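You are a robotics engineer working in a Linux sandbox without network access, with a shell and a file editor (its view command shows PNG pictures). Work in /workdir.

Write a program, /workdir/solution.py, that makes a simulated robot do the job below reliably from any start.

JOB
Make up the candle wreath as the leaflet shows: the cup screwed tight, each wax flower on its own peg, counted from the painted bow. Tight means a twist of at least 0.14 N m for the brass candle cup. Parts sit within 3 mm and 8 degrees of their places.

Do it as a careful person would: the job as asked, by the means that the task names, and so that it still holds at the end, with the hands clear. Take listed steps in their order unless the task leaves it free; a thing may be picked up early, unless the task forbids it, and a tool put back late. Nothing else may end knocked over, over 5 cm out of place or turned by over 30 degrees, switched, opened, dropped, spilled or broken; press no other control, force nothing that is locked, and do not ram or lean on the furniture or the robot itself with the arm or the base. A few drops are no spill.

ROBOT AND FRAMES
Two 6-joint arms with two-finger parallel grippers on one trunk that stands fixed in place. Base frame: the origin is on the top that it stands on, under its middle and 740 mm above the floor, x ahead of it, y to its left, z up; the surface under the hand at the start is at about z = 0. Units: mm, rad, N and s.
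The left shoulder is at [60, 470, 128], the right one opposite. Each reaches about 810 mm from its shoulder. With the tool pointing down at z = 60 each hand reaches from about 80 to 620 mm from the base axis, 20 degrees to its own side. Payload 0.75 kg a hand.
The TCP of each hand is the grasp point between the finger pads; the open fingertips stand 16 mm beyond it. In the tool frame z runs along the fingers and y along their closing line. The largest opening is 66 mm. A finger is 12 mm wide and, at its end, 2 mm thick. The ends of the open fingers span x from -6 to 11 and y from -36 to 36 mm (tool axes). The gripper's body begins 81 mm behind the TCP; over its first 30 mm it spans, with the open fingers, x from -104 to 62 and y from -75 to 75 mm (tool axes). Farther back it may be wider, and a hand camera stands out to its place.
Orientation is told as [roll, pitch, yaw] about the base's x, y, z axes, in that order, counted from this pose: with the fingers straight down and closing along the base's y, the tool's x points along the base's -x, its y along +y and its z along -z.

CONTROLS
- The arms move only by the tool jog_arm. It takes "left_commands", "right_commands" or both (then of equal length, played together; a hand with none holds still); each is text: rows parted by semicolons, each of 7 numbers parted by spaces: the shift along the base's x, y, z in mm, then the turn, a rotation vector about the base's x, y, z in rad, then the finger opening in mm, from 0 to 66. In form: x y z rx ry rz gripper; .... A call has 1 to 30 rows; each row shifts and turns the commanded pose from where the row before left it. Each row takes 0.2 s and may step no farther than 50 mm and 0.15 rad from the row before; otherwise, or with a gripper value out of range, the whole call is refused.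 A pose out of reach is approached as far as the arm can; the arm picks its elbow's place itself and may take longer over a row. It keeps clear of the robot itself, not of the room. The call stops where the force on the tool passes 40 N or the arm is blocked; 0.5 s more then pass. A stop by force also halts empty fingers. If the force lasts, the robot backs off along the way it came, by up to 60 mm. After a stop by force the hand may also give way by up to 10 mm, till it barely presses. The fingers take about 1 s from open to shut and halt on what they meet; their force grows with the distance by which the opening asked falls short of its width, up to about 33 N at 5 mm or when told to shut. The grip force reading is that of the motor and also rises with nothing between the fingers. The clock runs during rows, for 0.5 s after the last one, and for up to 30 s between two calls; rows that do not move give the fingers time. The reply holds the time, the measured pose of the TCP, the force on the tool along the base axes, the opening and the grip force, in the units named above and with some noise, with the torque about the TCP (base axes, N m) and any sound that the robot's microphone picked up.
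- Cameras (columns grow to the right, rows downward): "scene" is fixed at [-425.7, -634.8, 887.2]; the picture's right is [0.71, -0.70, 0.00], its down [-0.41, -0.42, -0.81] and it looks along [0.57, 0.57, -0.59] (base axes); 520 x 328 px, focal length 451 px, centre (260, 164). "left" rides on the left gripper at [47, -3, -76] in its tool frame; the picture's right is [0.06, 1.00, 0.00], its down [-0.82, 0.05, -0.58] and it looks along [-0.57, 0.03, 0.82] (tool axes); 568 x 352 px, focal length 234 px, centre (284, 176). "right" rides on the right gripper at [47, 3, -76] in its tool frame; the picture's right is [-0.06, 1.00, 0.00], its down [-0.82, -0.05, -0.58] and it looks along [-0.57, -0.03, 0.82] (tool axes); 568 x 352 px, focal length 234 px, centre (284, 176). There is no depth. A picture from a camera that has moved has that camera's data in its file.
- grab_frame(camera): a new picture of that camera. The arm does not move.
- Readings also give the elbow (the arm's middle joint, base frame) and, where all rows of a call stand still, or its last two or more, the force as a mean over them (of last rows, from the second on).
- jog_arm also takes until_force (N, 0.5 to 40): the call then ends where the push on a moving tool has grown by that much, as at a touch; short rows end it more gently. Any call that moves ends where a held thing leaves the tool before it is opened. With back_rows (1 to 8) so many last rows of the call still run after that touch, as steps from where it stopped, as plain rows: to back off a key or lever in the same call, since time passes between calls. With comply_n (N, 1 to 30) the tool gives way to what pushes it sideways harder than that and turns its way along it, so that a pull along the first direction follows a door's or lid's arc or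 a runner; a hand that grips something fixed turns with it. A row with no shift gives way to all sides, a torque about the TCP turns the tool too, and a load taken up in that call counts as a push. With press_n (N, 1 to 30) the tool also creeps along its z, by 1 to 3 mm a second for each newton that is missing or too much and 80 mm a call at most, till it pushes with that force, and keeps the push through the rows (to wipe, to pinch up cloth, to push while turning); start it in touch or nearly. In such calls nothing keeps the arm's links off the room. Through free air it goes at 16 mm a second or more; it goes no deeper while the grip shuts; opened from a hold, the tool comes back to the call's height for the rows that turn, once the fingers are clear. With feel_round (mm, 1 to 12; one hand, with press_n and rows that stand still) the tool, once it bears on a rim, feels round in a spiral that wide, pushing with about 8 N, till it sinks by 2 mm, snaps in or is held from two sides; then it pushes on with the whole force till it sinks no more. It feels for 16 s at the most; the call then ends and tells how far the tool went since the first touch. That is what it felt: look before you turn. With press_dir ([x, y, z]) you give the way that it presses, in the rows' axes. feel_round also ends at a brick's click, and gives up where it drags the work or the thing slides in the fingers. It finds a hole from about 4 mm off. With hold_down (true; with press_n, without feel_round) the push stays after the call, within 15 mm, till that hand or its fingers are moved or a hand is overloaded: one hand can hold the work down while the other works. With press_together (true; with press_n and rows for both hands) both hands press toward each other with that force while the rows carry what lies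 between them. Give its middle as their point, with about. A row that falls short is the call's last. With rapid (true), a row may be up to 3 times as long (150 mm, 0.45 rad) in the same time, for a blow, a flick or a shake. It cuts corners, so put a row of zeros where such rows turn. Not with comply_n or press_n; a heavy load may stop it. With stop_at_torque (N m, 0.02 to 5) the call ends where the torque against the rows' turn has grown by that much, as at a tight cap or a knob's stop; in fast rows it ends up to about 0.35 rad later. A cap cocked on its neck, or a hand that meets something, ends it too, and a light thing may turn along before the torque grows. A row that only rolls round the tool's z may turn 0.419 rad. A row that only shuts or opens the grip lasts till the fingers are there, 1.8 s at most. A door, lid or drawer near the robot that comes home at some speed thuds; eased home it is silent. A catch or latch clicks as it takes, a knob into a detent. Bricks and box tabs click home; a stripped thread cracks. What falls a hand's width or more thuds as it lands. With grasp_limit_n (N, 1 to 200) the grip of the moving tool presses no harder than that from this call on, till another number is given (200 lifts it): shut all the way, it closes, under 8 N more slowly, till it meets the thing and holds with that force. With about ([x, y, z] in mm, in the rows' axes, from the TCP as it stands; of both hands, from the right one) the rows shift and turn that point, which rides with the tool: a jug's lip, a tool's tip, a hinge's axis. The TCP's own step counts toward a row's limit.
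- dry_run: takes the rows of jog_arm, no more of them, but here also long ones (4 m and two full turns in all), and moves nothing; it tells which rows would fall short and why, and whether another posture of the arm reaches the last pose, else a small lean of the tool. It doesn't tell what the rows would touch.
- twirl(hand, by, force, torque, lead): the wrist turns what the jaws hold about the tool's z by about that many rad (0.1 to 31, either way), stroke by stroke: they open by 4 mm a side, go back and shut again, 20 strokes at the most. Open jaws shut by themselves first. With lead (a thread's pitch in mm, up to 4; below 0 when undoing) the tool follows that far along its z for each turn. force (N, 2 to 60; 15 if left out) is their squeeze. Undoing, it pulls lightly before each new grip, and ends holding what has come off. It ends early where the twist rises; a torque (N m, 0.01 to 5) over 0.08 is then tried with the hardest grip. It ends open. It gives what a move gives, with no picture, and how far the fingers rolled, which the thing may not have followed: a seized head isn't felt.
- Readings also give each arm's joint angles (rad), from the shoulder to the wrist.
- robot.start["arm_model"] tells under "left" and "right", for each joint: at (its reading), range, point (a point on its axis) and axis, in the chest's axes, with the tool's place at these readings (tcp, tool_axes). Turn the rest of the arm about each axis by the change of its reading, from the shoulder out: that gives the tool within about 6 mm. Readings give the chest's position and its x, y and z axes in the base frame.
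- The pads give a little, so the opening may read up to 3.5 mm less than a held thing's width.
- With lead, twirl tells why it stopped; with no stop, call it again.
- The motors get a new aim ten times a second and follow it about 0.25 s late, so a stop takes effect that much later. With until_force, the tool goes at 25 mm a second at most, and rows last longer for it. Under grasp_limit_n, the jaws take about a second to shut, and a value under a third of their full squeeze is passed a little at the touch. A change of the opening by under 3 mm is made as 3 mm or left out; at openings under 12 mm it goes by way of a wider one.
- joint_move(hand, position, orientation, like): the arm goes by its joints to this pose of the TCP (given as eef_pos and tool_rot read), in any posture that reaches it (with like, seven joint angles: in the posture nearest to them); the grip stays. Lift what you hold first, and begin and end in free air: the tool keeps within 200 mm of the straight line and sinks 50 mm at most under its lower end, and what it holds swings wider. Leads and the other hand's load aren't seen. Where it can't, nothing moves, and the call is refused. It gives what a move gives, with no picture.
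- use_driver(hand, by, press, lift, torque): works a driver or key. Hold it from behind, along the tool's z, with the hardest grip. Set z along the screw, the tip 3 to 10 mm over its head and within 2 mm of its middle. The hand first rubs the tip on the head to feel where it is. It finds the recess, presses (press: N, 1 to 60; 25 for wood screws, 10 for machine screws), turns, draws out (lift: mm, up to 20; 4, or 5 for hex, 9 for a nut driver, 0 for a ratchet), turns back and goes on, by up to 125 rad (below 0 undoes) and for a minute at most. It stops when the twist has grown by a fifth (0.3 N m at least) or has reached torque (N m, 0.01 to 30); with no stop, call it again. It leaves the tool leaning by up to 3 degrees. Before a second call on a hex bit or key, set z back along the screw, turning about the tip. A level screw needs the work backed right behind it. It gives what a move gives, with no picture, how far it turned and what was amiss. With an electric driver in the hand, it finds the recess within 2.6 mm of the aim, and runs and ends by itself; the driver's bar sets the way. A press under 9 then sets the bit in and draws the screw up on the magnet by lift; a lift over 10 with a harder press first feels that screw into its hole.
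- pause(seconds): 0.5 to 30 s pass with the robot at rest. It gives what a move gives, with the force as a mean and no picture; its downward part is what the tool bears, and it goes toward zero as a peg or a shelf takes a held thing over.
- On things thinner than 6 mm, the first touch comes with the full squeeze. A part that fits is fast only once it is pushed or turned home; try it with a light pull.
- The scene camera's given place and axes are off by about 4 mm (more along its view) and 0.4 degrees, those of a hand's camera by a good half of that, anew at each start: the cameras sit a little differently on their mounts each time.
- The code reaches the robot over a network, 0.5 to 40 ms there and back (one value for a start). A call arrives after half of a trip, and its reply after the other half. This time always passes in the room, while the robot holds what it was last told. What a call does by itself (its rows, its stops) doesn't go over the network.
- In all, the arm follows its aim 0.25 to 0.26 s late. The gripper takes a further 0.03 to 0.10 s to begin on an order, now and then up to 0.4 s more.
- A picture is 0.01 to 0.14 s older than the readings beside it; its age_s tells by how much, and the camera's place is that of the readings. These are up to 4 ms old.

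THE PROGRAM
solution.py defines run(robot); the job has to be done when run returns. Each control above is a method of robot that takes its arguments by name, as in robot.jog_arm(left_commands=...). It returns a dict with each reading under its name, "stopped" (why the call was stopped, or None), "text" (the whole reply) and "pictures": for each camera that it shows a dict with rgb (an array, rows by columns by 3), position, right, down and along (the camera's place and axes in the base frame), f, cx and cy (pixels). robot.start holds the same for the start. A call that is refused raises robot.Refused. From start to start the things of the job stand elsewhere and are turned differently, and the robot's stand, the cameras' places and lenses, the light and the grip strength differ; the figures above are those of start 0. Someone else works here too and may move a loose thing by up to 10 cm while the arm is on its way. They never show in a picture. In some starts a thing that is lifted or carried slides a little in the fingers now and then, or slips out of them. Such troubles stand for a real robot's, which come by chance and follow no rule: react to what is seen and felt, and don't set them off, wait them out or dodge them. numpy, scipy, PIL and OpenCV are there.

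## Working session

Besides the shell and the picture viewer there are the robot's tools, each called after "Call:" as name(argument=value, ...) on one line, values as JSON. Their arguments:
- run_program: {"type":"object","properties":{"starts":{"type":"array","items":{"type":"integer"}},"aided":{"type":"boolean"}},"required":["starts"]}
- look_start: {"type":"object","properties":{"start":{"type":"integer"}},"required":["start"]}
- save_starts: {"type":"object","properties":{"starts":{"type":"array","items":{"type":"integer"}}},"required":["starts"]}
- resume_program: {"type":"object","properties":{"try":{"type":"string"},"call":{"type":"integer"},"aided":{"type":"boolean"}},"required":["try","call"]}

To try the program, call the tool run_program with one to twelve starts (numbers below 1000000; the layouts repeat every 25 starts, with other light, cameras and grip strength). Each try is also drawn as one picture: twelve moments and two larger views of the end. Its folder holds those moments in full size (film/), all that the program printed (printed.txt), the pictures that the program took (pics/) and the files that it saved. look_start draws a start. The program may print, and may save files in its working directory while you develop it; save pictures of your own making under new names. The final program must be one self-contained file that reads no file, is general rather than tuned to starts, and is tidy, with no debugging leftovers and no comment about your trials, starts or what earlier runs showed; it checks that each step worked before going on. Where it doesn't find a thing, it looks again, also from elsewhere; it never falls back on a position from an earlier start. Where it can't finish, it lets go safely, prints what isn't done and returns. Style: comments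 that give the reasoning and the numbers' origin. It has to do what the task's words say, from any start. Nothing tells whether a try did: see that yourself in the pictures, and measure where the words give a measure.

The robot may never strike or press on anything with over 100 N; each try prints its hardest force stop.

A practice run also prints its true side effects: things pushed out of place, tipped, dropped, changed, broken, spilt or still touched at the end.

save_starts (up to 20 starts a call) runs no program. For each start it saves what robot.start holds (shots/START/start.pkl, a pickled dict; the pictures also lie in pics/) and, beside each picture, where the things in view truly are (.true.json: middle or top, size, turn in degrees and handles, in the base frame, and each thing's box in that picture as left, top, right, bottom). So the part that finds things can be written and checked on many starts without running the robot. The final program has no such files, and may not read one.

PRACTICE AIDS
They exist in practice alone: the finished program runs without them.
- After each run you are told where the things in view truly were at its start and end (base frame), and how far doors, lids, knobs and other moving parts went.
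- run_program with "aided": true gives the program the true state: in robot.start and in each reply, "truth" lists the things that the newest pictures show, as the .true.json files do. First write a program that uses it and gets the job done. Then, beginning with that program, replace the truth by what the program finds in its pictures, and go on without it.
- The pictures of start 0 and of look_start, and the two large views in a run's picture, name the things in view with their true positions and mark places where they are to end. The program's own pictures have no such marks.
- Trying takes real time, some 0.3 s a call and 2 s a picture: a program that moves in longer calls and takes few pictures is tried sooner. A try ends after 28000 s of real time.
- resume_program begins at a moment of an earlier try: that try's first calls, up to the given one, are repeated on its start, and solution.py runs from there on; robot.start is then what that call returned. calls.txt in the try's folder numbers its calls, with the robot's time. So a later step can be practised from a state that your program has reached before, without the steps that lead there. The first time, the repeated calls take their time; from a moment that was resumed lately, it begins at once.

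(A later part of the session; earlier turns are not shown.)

Call:
run_program(starts=[101,103,104,105,106,107,108,109,110,111,112,113], aided=true)

```text
start 101: the program ran to its end; ended at 111 s after 66 calls; force stops 0; side effects: none; picture: runs/012_start101/film.png
truly, at the start (base frame, mm): wreath board middle [272.0, 52.0, 15.0], turned -98.0 degrees; wreath rose middle [320.0, 316.0, 20.0], turned 145.0 degrees; wreath succulent middle [34.0, -188.0, 15.0], turned -150.0 degrees; wreath peony middle [345.0, -358.0, 16.0], turned 94.0 degrees; wreath daisy middle [356.0, 226.0, 10.0], turned 39.0 degrees; wreath succulent middle [277.0, 414.0, 15.0], turned -156.0 degrees; wreath rose middle [260.0, -200.0, 20.0], turned 79.0 degrees; wreath blossom middle [72.0, 148.0, 12.0], turned -50.0 degrees; wreath succulent middle [114.0, 83.0, 15.0], turned 107.0 degrees; wreath peony middle [236.0, 253.0, 16.0], turned 69.0 degrees; pillar candle middle [167.0, -127.0, 39.0], turned -8.0 degrees; china drip ring middle [423.0, 435.0, 6.0], turned 177.0 degrees; brass candle cup middle [343.0, -131.0, 13.0], turned 13.0 degrees; candle wreath leaflet middle [529.0, 135.0, 133.0], turned -97.0 degrees; tall upright middle [365.0, -537.0, 107.0], turned -90.0 degrees; short upright middle [315.0, -537.0, 65.0], turned -90.0 degrees
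truly, at the end (base frame, mm): wreath board middle [272.0, 52.0, 15.0], turned -98.0 degrees; wreath rose middle [320.0, 316.0, 20.0], turned 145.0 degrees; wreath succulent middle [34.0, -188.0, 15.0], turned -150.0 degrees; wreath peony middle [345.0, -358.0, 16.0], turned 94.0 degrees; wreath daisy middle [356.0, 226.0, 10.0], turned 39.0 degrees; wreath succulent middle [277.0, 414.0, 15.0], turned -156.0 degrees; wreath rose middle [260.0, -200.0, 20.0], turned 79.0 degrees; wreath blossom middle [72.0, 148.0, 12.0], turned -50.0 degrees; wreath succulent middle [114.0, 83.0, 15.0], turned 107.0 degrees; wreath peony middle [236.0, 253.0, 16.0], turned 69.0 degrees; pillar candle middle [167.0, -127.0, 39.0], turned -8.0 degrees; china drip ring middle [423.0, 435.0, 6.0], turned 177.0 degrees; brass candle cup middle [343.0, -131.0, 13.0], turned 13.0 degrees; tall upright middle [365.0, -537.0, 107.0], turned -90.0 degrees; short upright middle [315.0, -537.0, 65.0], turned -90.0 degrees; tall upright middle [365.0, -593.0, 107.0], turned -90.0 degrees
board [ 9.   -5.   -4.39] 1.014275074005127
  options 71
  look [ -0.91 509.08 127.    -2.13   0.3 ]
    board [-13.   17.   11.4] 0.8 [0 1 3 4 5 8]
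     fit 6 3.1 1.15
  look [ -1.07 476.39 141.88  -1.97  -0.6 ]
    board [ 6.   -2.   -1.43] 0.86 [0 1 3 4 5 6 8]
     fit 7 3.3 0.51
  look [ -1.36 371.18 133.32   0.92   0.3 ]
    board [-3.   -4.   -2.85] 0.95 [0 1 2 3 4 5 6 7 8]
     fit 9 5.2 0.92
  look [ -1.1  483.47 141.88   1.96  -0.6 ]
    board [0.   0.   8.55] 0.77 [0 1 2 4 5 6 7]
     fit 7 21.8 2.05
  look [ -1.26 509.45 127.     2.12   0.3 ]
    board [ 1.   -1.   -2.85] 0.91 [0 1 2 4 5 6 7 8]
     fit 8 5.4 1.1
left 5 [-0.13  0.38 -0.08 -0.06 -2.31 -1.31] [-1.13  1.02  0.52] t 28.4
    board [ 0.   -1.   -2.85] 0.97 [0 1 2 3 4 5 6 7 8]
     fit 9 8.3 1.62
    board [-1.    1.   -4.28] 0.62 [3 4 5 6 7 8]
     fit 6 7.0 1.69
    board [-48. -48.   0.] 0.0 []
    board [ 1.   -2.    7.13] 0.38 [4 5 6 7]
  options 76
  look [  1.17 573.74 140.47  -2.6   -0.6 ]
    board [-6.   -1.   -4.28] 0.72 [1 2 3 6 7 8]
     fit 6 3.0 0.89
  look [  1.39 505.46 132.37  -2.17   0.3 ]
    board [ 3.   -2.   -4.28] 0.87 [0 1 2 6 7 8]
     fit 6 4.1 0.86
  look [  1.3  493.98 127.    -0.78   0.3 ]
    board [-1.   -2.    4.28] 0.92 [0 1 3 4 5 6 7]
     fit 7 7.5 1.11
  look [  1.16 506.89 140.47   1.31  -0.6 ]
    board [ 0.   -2.   -2.85] 0.88 [0 1 2 3 4 8]
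     fit 6 4.2 0.82
  look [  1.01 510.33 127.     2.11   0.3 ]
    board [0.  4.  5.7] 0.72 [0 1 2 3 4 5 6 7]
     fit 8 18.9 2.16
right 5 [-0.73  0.16 -0.4   0.13 -0.27 -1.94] [ 0.82 -2.95 -2.39] t 61.0
    board [1.   6.   4.28] 0.78 [0 1 2 3 4]
     fit 5 5.4 1.42
    board [-1.    0.    9.98] 0.37 [1 2 3 4]
    board [-48. -48.   0.] 0.0 []
    board [ 0.  -8.  -5.7] 0.11 []
board [280.62  50.27 170.78] [272.    52.    -3.28] t 76.0
t 110.5

start 103: the program ran to its end; ended at 108 s after 65 calls; force stops 0; side effects: none; picture: runs/012_start103/film.png
truly, at the start (base frame, mm): wreath board middle [406.0, 179.0, 15.0], turned -82.0 degrees; wreath rose middle [463.0, 348.0, 20.0], turned 32.0 degrees; wreath succulent middle [365.0, -196.0, 15.0], turned 57.0 degrees; wreath peony middle [251.0, -120.0, 16.0], turned 38.0 degrees; wreath daisy middle [221.0, 383.0, 10.0], turned -179.0 degrees; wreath succulent middle [362.0, 355.0, 15.0], turned -26.0 degrees; wreath rose middle [414.0, -18.0, 20.0], turned -142.0 degrees; wreath blossom middle [361.0, 516.0, 12.0], turned -54.0 degrees; wreath succulent middle [259.0, -27.0, 15.0], turned -24.0 degrees; wreath peony middle [205.0, 183.0, 16.0], turned 153.0 degrees; pillar candle middle [243.0, -234.0, 39.0], turned 179.0 degrees; china drip ring middle [566.0, 411.0, 6.0], turned -155.0 degrees; brass candle cup middle [124.0, 70.0, 13.0], turned 24.0 degrees; candle wreath leaflet middle [661.0, 103.0, 133.0], turned -92.0 degrees
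truly, at the end (base frame, mm): wreath board middle [406.0, 179.0, 15.0], turned -82.0 degrees; wreath rose middle [463.0, 348.0, 20.0], turned 32.0 degrees; wreath succulent middle [365.0, -196.0, 15.0], turned 57.0 degrees; wreath peony middle [251.0, -120.0, 16.0], turned 38.0 degrees; wreath daisy middle [221.0, 383.0, 10.0], turned -179.0 degrees; wreath succulent middle [362.0, 355.0, 15.0], turned -26.0 degrees; wreath rose middle [414.0, -18.0, 20.0], turned -142.0 degrees; wreath blossom middle [361.0, 516.0, 12.0], turned -54.0 degrees; wreath succulent middle [259.0, -27.0, 15.0], turned -24.0 degrees; wreath peony middle [205.0, 183.0, 16.0], turned 153.0 degrees; pillar candle middle [243.0, -234.0, 39.0], turned 179.0 degrees; china drip ring middle [566.0, 411.0, 6.0], turned -155.0 degrees; brass candle cup middle [124.0, 70.0, 13.0], turned 24.0 degrees; header sign middle [290.0, -450.0, 31.0], turned -90.0 degrees; tall upright middle [465.0, -437.0, 107.0], turned -90.0 degrees; short upright middle [415.0, -437.0, 65.0], turned -90.0 degrees
board [-2.   -5.   -1.78] 1.0153321027755737
  options 84
  look [ -0.61 488.8  127.    -2.7    0.3 ]
    board [ 1.    3.   -1.43] 0.94 [1 2 5 6 7 8]
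     fit 6 2.7 1.14
  look [ -0.7  452.99 140.87  -1.96  -0.6 ]
    board [ 2.   -2.   -4.28] 0.95 [0 1 3 4 5 6 8]
     fit 7 7.4 1.06
  look [ -0.56 377.82 127.    -0.8    0.3 ]
    board [ 2.   -1.    7.12] 0.72 [0 1 2 3 5 6 7 8]
     fit 8 27.2 4.24
     fit 7 9.2 1.9
  look [ -0.99 348.73 133.28   0.93   0.3 ]
    board [ 1.   -1.    8.55] 1.0 [0 1 2 3 4 5 6 7 8]
     fit 9 11.0 1.84
  look [ -0.72 459.1  140.87   1.96  -0.6 ]
    board [ 3.   -2.    7.12] 0.79 [0 1 2 4 5 6 7]
     fit 7 5.0 0.88
left 5 [ 0.12  0.17 -0.    0.64 -0.34 -1.59] [-0.3  -1.07 -1.31] t 28.9
    board [ 1.    0.   -1.42] 1.01 [0 1 2 3 4 5 6 7 8]
     fit 9 10.7 1.34
    board [-1.    0.   -2.85] 0.97 [0 1 2 3 4 5 6 7 8]
     fit 9 12.8 1.79
    board [ 3.   -1.    8.55] 0.46 [4 5 6 7 8]
     fit 5 5.8 1.2
    board [ 0.    0.   -2.85] 0.41 [0]
  options 28
  look [  1.08 640.71 139.55  -2.6   -0.6 ]
    board [-6.   -8.   -9.98] 0.81 [0 1]
  look [  1.18 489.65 275.01  -2.05  -0.3 ]
    board [-21.     5.    -2.85] 0.91 [0 1 2 3 4 5]
     fit 6 5.4 0.93
  look [  1.09 601.75 127.    -0.01   0.3 ]
    board [3.   4.   7.12] 0.98 [0 1 4 5 6 7 8]
     fit 7 11.0 1.36
  look [  0.94 580.69 132.34   0.79   0.3 ]
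    board [ 0.   -1.   -2.85] 0.91 [0 1 2 5 6 7 8]
     fit 7 4.5 1.02
  look [  1.07 579.98 139.55   1.96  -0.6 ]
    board [ -4.    -2.   -12.83] 0.63 [6]
right 3 [ 1.59  0.64 -0.31 -4.47 -1.02  1.71] [-0.82  0.6   0.05] t 59.1
   # 33 jog_arm 62.0 None ['right hand out of reach, approached as far as the arm can: row 11 (row 11: joint 5 at its end (1 is at the shoulder); short by 4.0 mm and 0.052 rad)']
    board [-2.   0.  -5.7] 0.36 []
    board [-48. -40.   0.] 0.0 []
    board [-48. -48.   0.] 0.0 []
    board [-48. -48.   0.] 0.0 []
board [407.87 179.1  187.57] [406. 179.  -3.] t 71.3
t 107.5

start 104: the program ran to its end; ended at 120 s after 68 calls; force stops 0; side effects: none; picture: runs/012_start104/film.png
truly, at the start (base frame, mm): wreath board middle [175.0, 37.0, 15.0], turned -85.0 degrees; wreath rose middle [357.0, 421.0, 20.0], turned -21.0 degrees; wreath succulent middle [148.0, -192.0, 15.0], turned 169.0 degrees; wreath peony middle [372.0, -46.0, 16.0], turned 119.0 degrees; wreath daisy middle [127.0, 323.0, 10.0], turned 46.0 degrees; wreath succulent middle [253.0, 381.0, 15.0], turned 156.0 degrees; wreath rose middle [341.0, -216.0, 20.0], turned -22.0 degrees; wreath blossom middle [381.0, 210.0, 12.0], turned -34.0 degrees; wreath succulent middle [95.0, -121.0, 15.0], turned 71.0 degrees; wreath peony middle [99.0, 231.0, 16.0], turned 57.0 degrees; pillar candle middle [408.0, -267.0, 39.0], turned 65.0 degrees; china drip ring middle [236.0, 253.0, 6.0], turned 91.0 degrees; brass candle cup middle [425.0, -174.0, 13.0], turned 165.0 degrees; candle wreath leaflet middle [531.0, 133.0, 133.0], turned -87.0 degrees; tall upright middle [365.0, -537.0, 107.0], turned -90.0 degrees; short upright middle [315.0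, -537.0, 65.0], turned -90.0 degrees
truly, at the end (base frame, mm): wreath board middle [175.0, 37.0, 15.0], turned -85.0 degrees; wreath rose middle [357.0, 421.0, 20.0], turned -21.0 degrees; wreath succulent middle [148.0, -192.0, 15.0], turned 169.0 degrees; wreath peony middle [372.0, -46.0, 16.0], turned 119.0 degrees; wreath daisy middle [127.0, 323.0, 10.0], turned 46.0 degrees; wreath succulent middle [253.0, 381.0, 15.0], turned 156.0 degrees; wreath rose middle [341.0, -216.0, 20.0], turned -22.0 degrees; wreath blossom middle [381.0, 210.0, 12.0], turned -34.0 degrees; wreath succulent middle [95.0, -121.0, 15.0], turned 71.0 degrees; wreath peony middle [99.0, 231.0, 16.0], turned 57.0 degrees; pillar candle middle [408.0, -267.0, 39.0], turned 65.0 degrees; china drip ring middle [236.0, 253.0, 6.0], turned 91.0 degrees; brass candle cup middle [425.0, -174.0, 13.0], turned 165.0 degrees; tall upright middle [365.0, -537.0, 107.0], turned -90.0 degrees; short upright middle [315.0, -537.0, 65.0], turned -90.0 degrees; tall upright middle [365.0, -593.0, 107.0], turned -90.0 degrees
board [ 9.    4.   -4.49] 0.9339323043823242
  options 70
  look [ -1.19 488.74 127.    -2.7    0.3 ]
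    board [-1.   -7.   -4.28] 0.73 [0 1 2 4 5 6 7 8]
     fit 8 7.3 1.77
  look [ -1.27 444.17 140.79  -1.97  -0.6 ]
    board [-2.   1.  -5.7] 0.91 [0 3 4 5 7 8]
     fit 6 6.2 1.37
  look [ -1.14 369.64 127.    -0.8    0.3 ]
    board [3.  8.  5.7] 0.79 [0 1 2 3 5 6 7]
     fit 7 6.5 1.53
  look [ -1.29 454.25 140.79   2.6   -0.6 ]
    board [2.   1.   8.55] 0.9 [0 1 2 3 4 5 6 7]
     fit 8 11.7 1.54
  look [ -1.38 489.13 127.     2.69   0.3 ]
    board [ 3.   -2.   -2.85] 0.92 [0 2 3 5 6 7]
     fit 6 4.1 1.48
left 5 [ 0.17 -0.01 -0.04 -2.85  1.09 -3.58] [-1.2  -0.6   4.09] t 31.7
    board [-1.   -1.   -1.43] 1.03 [0 1 2 3 4 5 6 7 8]
     fit 9 5.6 1.15
    board [0.   2.   7.12] 0.55 [4 5 6 7 8]
     fit 5 18.7 3.65
    board [-48. -48.   0.] 0.0 []
    board [ 9.  -1.   5.7] 0.17 []
  options 65
  look [  1.43 539.57 127.    -2.66   0.  ]
    board [25.   4.  -5.7] 0.93 [0 1 2 5 6 7 8]
     fit 7 24.4 2.02
  look [  1.37 523.06 140.01  -2.6   -0.6 ]
    board [ 1.    2.   -4.28] 0.66 [0 1 2 3 6 7 8]
     fit 7 79.0 4.55
     fit 6 50.7 2.87
  look [  1.47 461.34 127.    -0.75   0.  ]
    board [11.   -3.   -2.85] 0.85 [0 4 5 6 7 8]
     fit 6 16.4 1.7
  look [  1.38 361.79 131.91  -0.02   0.3 ]
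    board [-5. -3.  0.] 0.8 [0 1 2 4 5 6 7 8]
     fit 8 48.3 2.64
  look [  1.2  509.76 127.     2.12   0.3 ]
    board [0.   5.   2.85] 0.87 [0 1 2 3 4 5 6 7]
     fit 8 32.5 1.83
right 5 [-3.02 -0.49  0.62  6.11  0.57 -6.46] [ 1.13  0.14 -0.79] t 64.3
    board [-2.   -2.   -1.43] 0.85 [0 1 2 3 6 7 8]
     fit 7 14.7 1.3
    board [-10.    -2.     4.27] 0.13 []
    board [-48. -48.   0.] 0.0 []
    board [11.    0.    9.97] 0.03 []
board [179.89  40.48 184.56] [175.    37.    -3.05] t 79.4
t 120.0

start 105: the program ran to its end; ended at 115 s after 66 calls; force stops 0; side effects: none; picture: runs/012_start105/film.png
truly, at the start (base frame, mm): wreath board middle [333.0, 35.0, 15.0], turned -93.0 degrees; wreath rose middle [329.0, 224.0, 20.0], turned -42.0 degrees; wreath succulent middle [484.0, -8.0, 15.0], turned -100.0 degrees; wreath peony middle [417.0, -238.0, 16.0], turned 5.0 degrees; wreath daisy middle [566.0, 352.0, 10.0], turned -66.0 degrees; wreath succulent middle [156.0, 301.0, 15.0], turned 11.0 degrees; wreath rose middle [66.0, -75.0, 20.0], turned 163.0 degrees; wreath blossom middle [485.0, 126.0, 12.0], turned -50.0 degrees; wreath succulent middle [353.0, -158.0, 15.0], turned 15.0 degrees; wreath peony middle [253.0, 201.0, 16.0], turned -169.0 degrees; pillar candle middle [444.0, -167.0, 39.0], turned 9.0 degrees; china drip ring middle [302.0, 346.0, 6.0], turned 81.0 degrees; brass candle cup middle [456.0, -334.0, 13.0], turned -51.0 degrees; candle wreath leaflet middle [647.0, 61.0, 133.0], turned -90.0 degrees; tall upright middle [465.0, -537.0, 107.0], turned -90.0 degrees; short upright middle [415.0, -537.0, 65.0], turned -90.0 degrees
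truly, at the end (base frame, mm): wreath board middle [333.0, 35.0, 15.0], turned -93.0 degrees; wreath rose middle [329.0, 224.0, 20.0], turned -42.0 degrees; wreath succulent middle [513.0, 65.0, 15.0], turned -103.0 degrees; wreath peony middle [417.0, -238.0, 16.0], turned 5.0 degrees; wreath daisy middle [566.0, 352.0, 10.0], turned -66.0 degrees; wreath succulent middle [156.0, 301.0, 15.0], turned 11.0 degrees; wreath rose middle [66.0, -75.0, 20.0], turned 163.0 degrees; wreath blossom middle [485.0, 126.0, 12.0], turned -50.0 degrees; wreath succulent middle [353.0, -158.0, 15.0], turned 15.0 degrees; wreath peony middle [253.0, 201.0, 16.0], turned -169.0 degrees; pillar candle middle [444.0, -167.0, 39.0], turned 9.0 degrees; china drip ring middle [302.0, 346.0, 6.0], turned 81.0 degrees; brass candle cup middle [456.0, -334.0, 13.0], turned -51.0 degrees; short upright middle [415.0, -537.0, 65.0], turned -90.0 degrees; tall upright middle [465.0, -537.0, 107.0], turned -90.0 degrees; header sign middle [290.0, -550.0, 31.0], turned -90.0 degrees
board [9.   1.   1.08] 0.5017642974853516
  options 79
  look [ -0.83 509.72 127.    -2.12   0.3 ]
    board [-29.    -4.     1.42] 0.64 [0 3 4 5 6 7 8]
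     fit 7 12.7 2.6
  look [ -0.98 515.15 141.3   -1.97  -0.6 ]
    board [ 6.   -3.   -4.28] 0.9 [0 1 3 4 5 6 8]
     fit 7 4.3 1.03
  look [ -0.87 439.16 127.    -0.78   0.3 ]
    board [ 4.   -2.    7.12] 0.8 [0 1 2 3 5 6 7 8]
     fit 8 14.1 2.81
  look [ -1.15 510.18 127.     2.11   0.3 ]
    board [ 4.  -5.  -5.7] 0.98 [0 1 2 5 6 7 8]
     fit 7 9.8 1.99
  look [ -0.99 525.74 141.3    2.6   -0.6 ]
    board [ 4.   -1.   -4.28] 0.76 [1 2 3 5 6 7 8]
     fit 7 12.9 1.42
left 5 [-0.13  0.31 -0.15  3.2  -1.42 -1.36] [0.24 0.08 0.45] t 29.1
    board [ 1.   -2.   -2.85] 1.07 [0 1 2 3 4 5 6 7 8]
     fit 9 9.9 1.68
    board [1.   1.   7.12] 0.92 [2 3 4 5 6 7 8]
     fit 7 8.1 1.28
    board [-48. -48.   0.] 0.0 []
    board [-2.   -6.   -7.12] 0.31 [7 8]
  options 68
  look [  1.28 505.87 131.96  -2.16   0.3 ]
    board [  4.  -21.   -5.7] 0.86 [0 1 6 7 8]
     fit 5 5.4 0.61
  look [  1.07 579.6  140.89  -1.96  -0.6 ]
    board [-3.    4.   -4.27] 0.95 [1 2 3 4 6 7 8]
     fit 7 9.1 0.92
  look [  1.27 477.74 131.96  -0.86   0.3 ]
    board [ 2.    2.   -1.43] 1.06 [0 1 2 3 4 5 6 7 8]
     fit 9 11.9 2.2
  look [  0.95 508.37 127.     0.76   0.3 ]
    board [ 1.    3.   -2.85] 0.82 [1 2 3 5 6 7 8]
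     fit 7 11.8 1.15
  look [  0.84 505.36 131.96   2.18   0.3 ]
    board [  4.   -2.  -17.1] 0.7 [0 1 5 6]
right 4 [-0.66 -0.13 -0.56  2.32 -1.08  0.39] [ 3.05  0.08 -5.01] t 61.8
    board [-1.   -1.    8.55] 0.68 [0 1 2 3 4]
     fit 5 2.5 0.83
    board [ 2.    1.   -2.85] 0.47 [1 2 3 4]
    board [-48. -48.   0.] 0.0 []
    board [  2.    3.  -11.4] 0.27 [2]
board [ 338.93   38.67 -181.75] [333.    35.    -3.19] t 77.5
t 115.4

start 106: the program ran to its end; ended at 118 s after 66 calls; force stops 0; side effects: none; picture: runs/012_start106/film.png
truly, at the start (base frame, mm): wreath board middle [277.0, -28.0, 15.0], turned 79.0 degrees; wreath rose middle [40.0, 136.0, 20.0], turned -56.0 degrees; wreath succulent middle [286.0, -397.0, 15.0], turned -113.0 degrees; wreath peony middle [41.0, -255.0, 16.0], turned 158.0 degrees; wreath daisy middle [226.0, 310.0, 10.0], turned -94.0 degrees; wreath succulent middle [135.0, 280.0, 15.0], turned -66.0 degrees; wreath rose middle [444.0, -70.0, 20.0], turned -71.0 degrees; wreath blossom middle [214.0, 206.0, 12.0], turned 116.0 degrees; wreath succulent middle [439.0, -207.0, 15.0], turned -112.0 degrees; wreath peony middle [435.0, 344.0, 16.0], turned -122.0 degrees; pillar candle middle [336.0, -255.0, 39.0], turned -165.0 degrees; china drip ring middle [344.0, 212.0, 6.0], turned 85.0 degrees; brass candle cup middle [127.0, -224.0, 13.0], turned -170.0 degrees; candle wreath leaflet middle [590.0, -33.0, 133.0], turned -91.0 degrees; tall upright middle [415.0, -587.0, 107.0], turned -90.0 degrees; header sign middle [240.0, -600.0, 31.0], turned -90.0 degrees
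truly, at the end (base frame, mm): wreath board middle [277.0, -28.0, 15.0], turned 79.0 degrees; wreath rose middle [40.0, 136.0, 20.0], turned -56.0 degrees; wreath succulent middle [286.0, -397.0, 15.0], turned -113.0 degrees; wreath peony middle [41.0, -255.0, 16.0], turned 158.0 degrees; wreath daisy middle [226.0, 310.0, 10.0], turned -94.0 degrees; wreath succulent middle [135.0, 280.0, 15.0], turned -66.0 degrees; wreath rose middle [444.0, -70.0, 20.0], turned -71.0 degrees; wreath blossom middle [214.0, 206.0, 12.0], turned 116.0 degrees; wreath succulent middle [439.0, -207.0, 15.0], turned -112.0 degrees; wreath peony middle [435.0, 344.0, 16.0], turned -122.0 degrees; pillar candle middle [336.0, -255.0, 39.0], turned -165.0 degrees; china drip ring middle [344.0, 212.0, 6.0], turned 85.0 degrees; brass candle cup middle [127.0, -224.0, 13.0], turned -170.0 degrees; tall upright middle [415.0, -587.0, 107.0], turned -90.0 degrees; short upright middle [365.0, -587.0, 65.0], turned -90.0 degrees; tall upright middle [415.0, -643.0, 107.0], turned -90.0 degrees
board [14.   -9.    6.67] 0.9650520086288452
  options 80
  look [ -0.99 510.23 127.    -2.11   0.3 ]
    board [-16.     0.     1.43] 0.89 [0 1 2 3 4 8]
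     fit 6 4.3 1.37
  look [ -1.13 556.85 141.76  -1.96  -0.6 ]
    board [ 3.   -1.   -4.28] 0.94 [0 3 4 5 6 8]
     fit 6 5.5 1.34
  look [ -1.27 483.62 127.     0.78   0.3 ]
    board [ 0.    1.   -4.28] 0.91 [0 3 4 5 7 8]
     fit 6 2.9 1.09
  look [ -1.15 562.43 141.76   1.96  -0.6 ]
    board [ 0.    3.   -2.85] 0.93 [0 1 2 5 6 7]
     fit 6 11.9 1.49
  look [ -1.37 504.85 133.13   2.18   0.3 ]
    board [-2.   -0.    8.55] 0.68 [1 2 3 4 5 6 7]
     fit 7 9.6 1.51
left 5 [ 0.06  0.51 -0.42  2.08  0.05 -0.69] [-1.38 -1.36 -2.12] t 28.8
    board [-1.    1.   -2.85] 0.79 [0 1 2 3 4]
     fit 5 4.7 1.23
    board [-2.   -4.    7.12] 0.46 [0 1 2]
    board [-48. -48.   0.] 0.0 []
    board [ 0.    1.   -4.28] 0.28 [1 2]
  options 82
  look [  1.1  507.77 140.25  -2.6   -0.6 ]
    board [-12.    7.   -5.7] 0.92 [1 2 3 6 7 8]
     fit 6 11.7 2.82
  look [  1.27 509.94 127.    -2.11   0.3 ]
    board [-1.    2.   -2.85] 1.0 [1 2 3 4 5 6 7 8]
     fit 8 9.7 1.56
  look [  1.25 428.89 127.    -0.8    0.3 ]
    board [-2.   7.  -5.7] 0.99 [0 1 4 5 6]
     fit 5 4.5 0.93
  look [  1.08 495.45 140.25   1.97  -0.6 ]
    board [-3.   -4.    2.85] 0.92 [0 3 4 5 6 8]
     fit 6 5.9 1.43
  look [  0.93 509.36 127.     2.13   0.3 ]
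    board [ 1.    0.   -2.85] 0.99 [0 1 3 4 5 6 7 8]
     fit 8 18.1 1.85
right 5 [ 0.3   0.39 -0.11 -2.08  2.06  1.38] [ 1.22  0.   -1.48] t 61.9
    board [-1.    0.   -2.85] 1.06 [0 1 2 3 4 5 6 7 8]
     fit 9 14.7 1.74
    board [ 3.   2.  -5.7] 0.73 [0 5 6 7 8]
     fit 5 7.9 0.96
    board [-48. -48.   0.] 0.0 []
    board [8.   4.   1.42] 0.57 [6 7 8]
board [273.25 -32.33 -12.12] [277.   -28.    -0.19] t 77.3
t 117.7

start 107: the program ran to its end; ended at 117 s after 66 calls; force stops 0; side effects: none; picture: runs/012_start107/film.png
truly, at the start (base frame, mm): wreath board middle [308.0, 8.0, 15.0], turned -88.0 degrees; wreath rose middle [147.0, 35.0, 20.0], turned -126.0 degrees; wreath succulent middle [348.0, -237.0, 15.0], turned 86.0 degrees; wreath peony middle [247.0, -161.0, 16.0], turned 34.0 degrees; wreath daisy middle [235.0, 215.0, 10.0], turned -41.0 degrees; wreath succulent middle [352.0, 160.0, 15.0], turned 49.0 degrees; wreath rose middle [77.0, -158.0, 20.0], turned 20.0 degrees; wreath blossom middle [107.0, 115.0, 12.0], turned -2.0 degrees; wreath succulent middle [208.0, -268.0, 15.0], turned 149.0 degrees; wreath peony middle [127.0, 310.0, 16.0], turned -68.0 degrees; pillar candle middle [464.0, 51.0, 39.0], turned -28.0 degrees; china drip ring middle [510.0, 382.0, 6.0], turned 122.0 degrees; brass candle cup middle [464.0, -291.0, 13.0], turned -164.0 degrees; candle wreath leaflet middle [607.0, -40.0, 133.0], turned -89.0 degrees; tall upright middle [415.0, -587.0, 107.0], turned -90.0 degrees
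truly, at the end (base frame, mm): wreath board middle [308.0, 8.0, 15.0], turned -88.0 degrees; wreath rose middle [147.0, 35.0, 20.0], turned -126.0 degrees; wreath succulent middle [348.0, -237.0, 15.0], turned 86.0 degrees; wreath peony middle [247.0, -161.0, 16.0], turned 34.0 degrees; wreath daisy middle [235.0, 215.0, 10.0], turned -41.0 degrees; wreath succulent middle [352.0, 160.0, 15.0], turned 49.0 degrees; wreath rose middle [77.0, -158.0, 20.0], turned 20.0 degrees; wreath blossom middle [107.0, 115.0, 12.0], turned -2.0 degrees; wreath succulent middle [208.0, -268.0, 15.0], turned 149.0 degrees; wreath peony middle [127.0, 310.0, 16.0], turned -68.0 degrees; pillar candle middle [464.0, 51.0, 39.0], turned -28.0 degrees; china drip ring middle [510.0, 382.0, 6.0], turned 122.0 degrees; brass candle cup middle [464.0, -291.0, 13.0], turned -164.0 degrees; tall upright middle [415.0, -587.0, 107.0], turned -90.0 degrees; short upright middle [365.0, -587.0, 65.0], turned -90.0 degrees; tall upright middle [415.0, -643.0, 107.0], turned -90.0 degrees
board [ 0.   -1.   -3.89] 0.8510980606079102
  options 82
  look [ -0.92 509.86 127.    -2.11   0.3 ]
    board [-21.     1.     1.42] 0.67 [2 3 4 5 6 7 8]
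     fit 7 6.2 1.41
  look [ -1.07 506.66 140.61  -1.31  -0.6 ]
    board [4.   1.   7.12] 0.97 [0 1 4 5 6 7 8]
     fit 7 5.9 0.97
  look [ -0.95 448.33 127.    -0.78   0.3 ]
    board [ 4.   -1.    9.97] 0.7 [0 3 5 6 7 8]
     fit 6 9.5 1.89
  look [ -1.24 510.2  127.     2.11   0.3 ]
    board [ 0.   -4.   -1.42] 0.86 [0 1 2 5 6 7 8]
     fit 7 8.0 1.02
  look [ -1.08 531.9  140.61   2.6   -0.6 ]
    board [ 1.    0.   -2.85] 0.8 [0 1 2 5 6 7 8]
     fit 7 9.8 1.24
left 5 [ 0.42  0.7  -0.58  2.98 -1.25  0.95] [ 4.03  0.94 -1.62] t 29.1
    board [ 1.   -2.   -1.42] 0.94 [0 2 3 4 5 6 7 8]
     fit 8 10.5 1.73
    board [ 2.   -3.   -1.43] 0.4 [3 4 5 6 7 8]
     fit 6 8.6 1.71
    board [-48. -48.   0.] 0.0 []
    board [ 2.   -1.   -4.28] 0.45 [4 5 6 7 8]
     fit 5 10.0 1.57
  options 78
  look [  1.3  504.95 133.05  -2.17   0.3 ]
    board [-9.   8.  -5.7] 0.81 [0 1 2 6 7 8]
     fit 6 6.6 0.88
  look [  1.09 507.26 139.97  -1.31  -0.6 ]
    board [ 3.   -4.   -4.28] 0.87 [0 1 2 3 4 8]
     fit 6 14.0 1.5
  look [  1.2  481.35 127.    -0.78   0.3 ]
    board [ 1.    0.   -1.42] 0.97 [0 1 3 4 5 6 8]
     fit 7 9.5 1.22
  look [  1.06 551.1  139.97   1.96  -0.6 ]
    board [-2.   -6.   -9.98] 0.92 [0 7 8]
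  look [  0.92 510.25 127.     2.11   0.3 ]
    board [ 0.    0.   -2.85] 0.95 [0 1 2 3 4 5 6]
     fit 7 12.3 2.55
right 4 [-1.82  0.07 -0.08  2.43  2.12 -1.39] [ 0.83 -1.4   2.73] t 61.9
    board [0.   0.   8.55] 0.8 [0 1 2 3 4 5]
     fit 6 3.6 1.27
    board [1.   2.   8.55] 0.43 [0 1 2 3 4 5]
     fit 6 4.9 0.84
    board [-48. -48.   0.] 0.0 []
    board [ 2.  -4.  -5.7] 0.34 [0 1 2 3]
board [ 308.55    7.96 -178.2 ] [308.     8.    -3.11] t 77.2
t 117.0

start 108: the program ran to its end; ended at 114 s after 66 calls; force stops 0; side effects: none; picture: runs/012_start108/film.png
truly, at the start (base frame, mm): wreath board middle [310.0, 110.0, 15.0], turned -90.0 degrees; wreath rose middle [377.0, 488.0, 20.0], turned 87.0 degrees; wreath succulent middle [277.0, -57.0, 15.0], turned -109.0 degrees; wreath peony middle [456.0, -141.0, 16.0], turned 179.0 degrees; wreath daisy middle [215.0, 303.0, 10.0], turned 32.0 degrees; wreath succulent middle [68.0, 122.0, 15.0], turned 127.0 degrees; wreath rose middle [180.0, -256.0, 20.0], turned 87.0 degrees; wreath blossom middle [340.0, 283.0, 12.0], turned -129.0 degrees; wreath succulent middle [187.0, -195.0, 15.0], turned -106.0 degrees; wreath peony middle [165.0, -2.0, 16.0], turned 89.0 degrees; pillar candle middle [451.0, 67.0, 39.0], turned 83.0 degrees; china drip ring middle [461.0, 458.0, 6.0], turned 83.0 degrees; brass candle cup middle [365.0, -80.0, 13.0], turned 99.0 degrees; candle wreath leaflet middle [593.0, 135.0, 133.0], turned -90.0 degrees; tall upright middle [415.0, -487.0, 107.0], turned -90.0 degrees; short upright middle [365.0, -487.0, 65.0], turned -90.0 degrees
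truly, at the end (base frame, mm): wreath board middle [310.0, 110.0, 15.0], turned -90.0 degrees; wreath rose middle [377.0, 488.0, 20.0], turned 87.0 degrees; wreath succulent middle [277.0, -57.0, 15.0], turned -109.0 degrees; wreath peony middle [456.0, -141.0, 16.0], turned 179.0 degrees; wreath daisy middle [215.0, 303.0, 10.0], turned 32.0 degrees; wreath succulent middle [68.0, 122.0, 15.0], turned 127.0 degrees; wreath rose middle [180.0, -256.0, 20.0], turned 87.0 degrees; wreath blossom middle [340.0, 283.0, 12.0], turned -129.0 degrees; wreath succulent middle [187.0, -195.0, 15.0], turned -106.0 degrees; wreath peony middle [165.0, -2.0, 16.0], turned 89.0 degrees; pillar candle middle [451.0, 67.0, 39.0], turned 83.0 degrees; china drip ring middle [461.0, 458.0, 6.0], turned 83.0 degrees; brass candle cup middle [365.0, -80.0, 13.0], turned 99.0 degrees; tall upright middle [415.0, -487.0, 107.0], turned -90.0 degrees; short upright middle [365.0, -487.0, 65.0], turned -90.0 degrees; tall upright middle [415.0, -543.0, 107.0], turned -90.0 degrees
board [ 7.    2.   -3.33] 0.8371484279632568
  options 75
  look [ -0.93 439.51 141.95  -1.97  -0.6 ]
    board [-4.   -8.   -4.27] 0.9 [0 1 4 5 6 8]
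     fit 6 2.7 1.0
  look [ -0.79 363.23 127.    -0.81   0.3 ]
    board [ 6.  -6.  -5.7] 0.67 [0 1 2 3 6 7]
     fit 6 8.4 2.29
  look [ -1.12 369.39 127.     0.82   0.3 ]
    board [ 4.   10.    2.85] 0.86 [0 2 3 4 5 7 8]
     fit 7 15.5 2.3
  look [ -0.95 448.93 141.95   2.6   -0.6 ]
    board [ 4.  -3.  -5.7] 0.7 [1 2 3 5 6 7 8]
     fit 7 8.9 2.16
  look [ -1.04 489.01 127.     2.69   0.3 ]
    board [ 1.   -8.    2.85] 0.9 [0 1 2 3 4 6 7 8]
     fit 8 14.6 1.79
left 5 [ 0.09 -0.22  0.13 -1.02  0.75 -2.33] [ 1.75 -1.01 -3.73] t 28.8
    board [-1.   -2.   -1.42] 0.94 [0 1 2 3 4 5 6 7 8]
     fit 9 6.9 1.87
    board [-4.    0.   -2.85] 0.85 [0 1 2 3 4 5 6 7 8]
     fit 9 9.2 1.53
    board [-48. -48.   0.] 0.0 []
    board [ 0.   -3.    7.12] 0.64 [0 1 2 3 6 7 8]
     fit 7 25.0 3.28
  options 53
  look [  1.17 579.29 140.96  -1.96  -0.6 ]
    board [ 3.    8.   -2.85] 0.94 [0 1 2 6 7 8]
     fit 6 3.5 0.76
  look [  1.33 546.17 127.    -1.46   0.3 ]
    board [-5.   -2.   -2.85] 0.89 [0 1 2 3 4 8]
     fit 6 5.5 1.67
  look [  1.18 529.47 127.    -0.01   0.3 ]
    board [ 2.    1.   -2.85] 0.95 [0 1 2 4 5 6 7 8]
     fit 8 4.7 1.02
  look [  1.15 579.98 140.96   1.96  -0.6 ]
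    board [3.   6.   2.85] 0.95 [0 1 2 3 4 5 6]
     fit 7 3.9 1.04
  look [  1.06 539.53 127.     2.06   0.  ]
    board [0.   1.   8.55] 0.7 [0 1 2 3 4 5 6]
     fit 7 6.6 0.97
right 5 [-0.34  0.15 -0.13  0.49  0.62  4.55] [-2.42  0.08  1.61] t 59.9
    board [ -7.    1.  -11.4] 0.28 []
    board [ 4.    3.   -2.85] 0.21 [2 3]
    board [-48. -48.   0.] 0.0 []
    board [-48. -48.   0.] 0.0 []
board [ 310.26  110.48 -178.82] [310.   110.    -3.14] t 75.0
t 113.8

start 109: the program ran to its end; ended at 109 s after 66 calls; force stops 0; side effects: none; picture: runs/012_start109/film.png
truly, at the start (base frame, mm): wreath board middle [351.0, 56.0, 15.0], turned -148.0 degrees; wreath rose middle [407.0, 261.0, 20.0], turned 60.0 degrees; wreath succulent middle [316.0, -171.0, 15.0], turned -105.0 degrees; wreath peony middle [413.0, -211.0, 16.0], turned -172.0 degrees; wreath daisy middle [499.0, 357.0, 10.0], turned 11.0 degrees; wreath rose middle [237.0, -202.0, 20.0], turned -28.0 degrees; wreath blossom middle [507.0, 253.0, 12.0], turned 23.0 degrees; wreath succulent middle [151.0, -132.0, 15.0], turned 126.0 degrees; wreath peony middle [212.0, 452.0, 16.0], turned 65.0 degrees; pillar candle middle [527.0, -237.0, 39.0], turned 56.0 degrees; china drip ring middle [418.0, 468.0, 6.0], turned -91.0 degrees; brass candle cup middle [161.0, -22.0, 13.0], turned -73.0 degrees; candle wreath leaflet middle [658.0, 48.0, 133.0], turned -92.0 degrees
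truly, at the end (base frame, mm): wreath board middle [351.0, 56.0, 15.0], turned -148.0 degrees; wreath rose middle [407.0, 261.0, 20.0], turned 60.0 degrees; wreath succulent middle [316.0, -171.0, 15.0], turned -105.0 degrees; wreath peony middle [413.0, -211.0, 16.0], turned -172.0 degrees; wreath daisy middle [499.0, 357.0, 10.0], turned 11.0 degrees; wreath succulent middle [266.0, 285.0, 15.0], turned 170.0 degrees; wreath rose middle [237.0, -202.0, 20.0], turned -28.0 degrees; wreath blossom middle [507.0, 253.0, 12.0], turned 23.0 degrees; wreath succulent middle [151.0, -132.0, 15.0], turned 126.0 degrees; pillar candle middle [527.0, -237.0, 39.0], turned 56.0 degrees; china drip ring middle [418.0, 468.0, 6.0], turned -91.0 degrees; brass candle cup middle [161.0, -22.0, 13.0], turned -73.0 degrees; tall upright middle [465.0, -537.0, 107.0], turned -90.0 degrees; short upright middle [415.0, -537.0, 65.0], turned -90.0 degrees; header sign middle [290.0, -550.0, 31.0], turned -90.0 degrees; sign rest middle [290.0, -550.0, 8.0], turned -90.0 degrees
board [ 5.   -2.   -1.67] 0.9636198282241821
  options 84
  look [ -0.94 508.81 141.41  -1.97  -0.6 ]
    board [-11.    -3.     1.42] 0.87 [0 1 2 5 6 7]
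     fit 6 10.9 2.61
  look [ -0.76 488.58 127.    -1.49   0.3 ]
    board [-1.  -4.  -5.7] 0.8 [0 1 2 3 4 6 7 8]
     fit 8 7.8 1.56
  look [ -1.2  403.85 132.65   0.9    0.3 ]
    board [ 4.  -4.   5.7] 1.02 [0 1 2 3 4 5 6 7 8]
     fit 9 7.6 1.51
  look [ -0.96 517.51 141.41   1.96  -0.6 ]
    board [ 0.    0.   -2.85] 0.9 [1 2 3 6 7 8]
     fit 6 10.8 2.04
  look [ -1.12 509.94 127.     2.11   0.3 ]
    board [-2.   -1.   -1.42] 0.97 [0 1 2 3 4 7 8]
     fit 7 6.3 1.0
left 5 [-0.04  0.14  0.    3.04 -0.09  1.12] [ 0.64 -0.84 -0.4 ] t 28.5
    board [ 0.   -1.    8.55] 1.02 [0 1 2 3 4 5 6 7 8]
     fit 9 7.8 1.33
    board [ 0.   -1.   -2.85] 1.06 [0 1 2 3 4 5 6 7 8]
     fit 9 6.4 1.75
    board [-48. -48.   0.] 0.0 []
    board [-3.    0.   -4.28] 0.39 [0 1]
  options 64
  look [  1.16 539.57 127.    -2.05   0.  ]
    board [-9.  -8.   5.7] 0.64 [1 2 3 7 8]
     fit 5 2.2 0.67
  look [  1.07 579.5  140.81  -1.96  -0.6 ]
    board [ 1.   -1.   -2.85] 1.02 [0 1 2 3 4 5 8]
     fit 7 6.2 1.6
  look [  1.18 539.01 127.    -0.77   0.3 ]
    board [-2.   -5.    7.12] 0.83 [0 1 2 5 6 7 8]
     fit 7 4.1 0.64
  look [  1.04 580.16 140.81   1.96  -0.6 ]
    board [ 1.   -2.    7.13] 0.85 [0 1 2 3 4 5 6]
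     fit 7 16.3 2.33
  look [  0.95 539.57 127.     2.06   0.  ]
    board [  2.    -2.   -14.25] 0.76 [1 2 3]
right 4 [ 0.62  0.51 -1.02 -1.45  0.87  1.03] [-0.77 -0.69  1.66] t 59.0
    board [-4.  0.  0.] 0.54 [1 2 3 4 5]
     fit 5 6.6 1.97
    board [ 4.  -4.   5.7] 0.49 [2 3 4 5 6]
     fit 5 3.8 0.86
    board [-48. -48.   0.] 0.0 []
    board [ 6.   -4.    1.43] 0.1 []
board [351.35  56.28 121.15] [351.    56.    -4.15] t 74.2
t 108.6

start 110: the program ran to its end; ended at 114 s after 66 calls; force stops 0; side effects: none; picture: runs/012_start110/film.png
truly, at the start (base frame, mm): wreath board middle [366.0, 72.0, 15.0], turned -97.0 degrees; wreath rose middle [381.0, 253.0, 20.0], turned -167.0 degrees; wreath succulent middle [221.0, -89.0, 15.0], turned 36.0 degrees; wreath peony middle [327.0, -144.0, 16.0], turned 80.0 degrees; wreath daisy middle [290.0, 329.0, 10.0], turned 24.0 degrees; wreath succulent middle [589.0, 272.0, 15.0], turned -23.0 degrees; wreath rose middle [289.0, -210.0, 20.0], turned 116.0 degrees; wreath blossom middle [507.0, 224.0, 12.0], turned -86.0 degrees; wreath succulent middle [432.0, -198.0, 15.0], turned -89.0 degrees; wreath peony middle [381.0, 479.0, 16.0], turned -179.0 degrees; pillar candle middle [459.0, -269.0, 39.0], turned -48.0 degrees; china drip ring middle [433.0, 368.0, 6.0], turned 11.0 degrees; brass candle cup middle [132.0, -9.0, 13.0], turned 126.0 degrees; candle wreath leaflet middle [653.0, -3.0, 133.0], turned -91.0 degrees
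truly, at the end (base frame, mm): wreath board middle [366.0, 72.0, 15.0], turned -97.0 degrees; wreath rose middle [381.0, 253.0, 20.0], turned -167.0 degrees; wreath succulent middle [221.0, -89.0, 15.0], turned 36.0 degrees; wreath peony middle [327.0, -144.0, 16.0], turned 80.0 degrees; wreath daisy middle [290.0, 329.0, 10.0], turned 24.0 degrees; wreath succulent middle [589.0, 272.0, 15.0], turned -23.0 degrees; wreath rose middle [289.0, -210.0, 20.0], turned 116.0 degrees; wreath blossom middle [507.0, 224.0, 12.0], turned -86.0 degrees; wreath succulent middle [432.0, -198.0, 15.0], turned -89.0 degrees; wreath peony middle [381.0, 479.0, 16.0], turned -179.0 degrees; pillar candle middle [459.0, -269.0, 39.0], turned -48.0 degrees; china drip ring middle [433.0, 368.0, 6.0], turned 11.0 degrees; brass candle cup middle [132.0, -9.0, 13.0], turned 126.0 degrees; tall upright middle [465.0, -537.0, 107.0], turned -90.0 degrees; short upright middle [415.0, -537.0, 65.0], turned -90.0 degrees; header sign middle [290.0, -550.0, 31.0], turned -90.0 degrees
board [ 9.   -2.   -2.07] 0.946827232837677
  options 84
  look [ -0.73 509.48 127.    -2.12   0.3 ]
    board [-12.     9.    -2.85] 0.96 [0 3 4 5 6 7 8]
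     fit 7 10.8 2.5
  look [ -0.89 508.25 141.73  -1.97  -0.6 ]
    board [3.   2.   8.55] 0.92 [0 1 4 5 6]
     fit 5 4.4 1.8
  look [ -0.77 431.42 127.    -0.78   0.3 ]
    board [ 1.  -1.  -5.7] 0.82 [0 1 2 3 6 7 8]
     fit 7 7.8 1.72
  look [ -1.07 509.83 127.     2.11   0.3 ]
    board [-1.   -2.   -2.85] 0.97 [0 1 2 3 6 7 8]
     fit 7 15.3 1.8
  look [ -0.9  517.03 141.73   2.6   -0.6 ]
    board [ 0.    1.   -2.85] 0.83 [1 2 3 6 7 8]
     fit 6 4.2 1.1
left 5 [-0.03 -0.21 -0.02  0.13 -2.28 -1.63] [-1.17 -1.63 -0.81] t 30.0
    board [0.   1.   8.55] 1.03 [0 1 2 3 4 5 6 7 8]
     fit 9 4.8 1.03
    board [ 0.    0.   -2.85] 1.09 [0 1 2 3 4 5 6 7 8]
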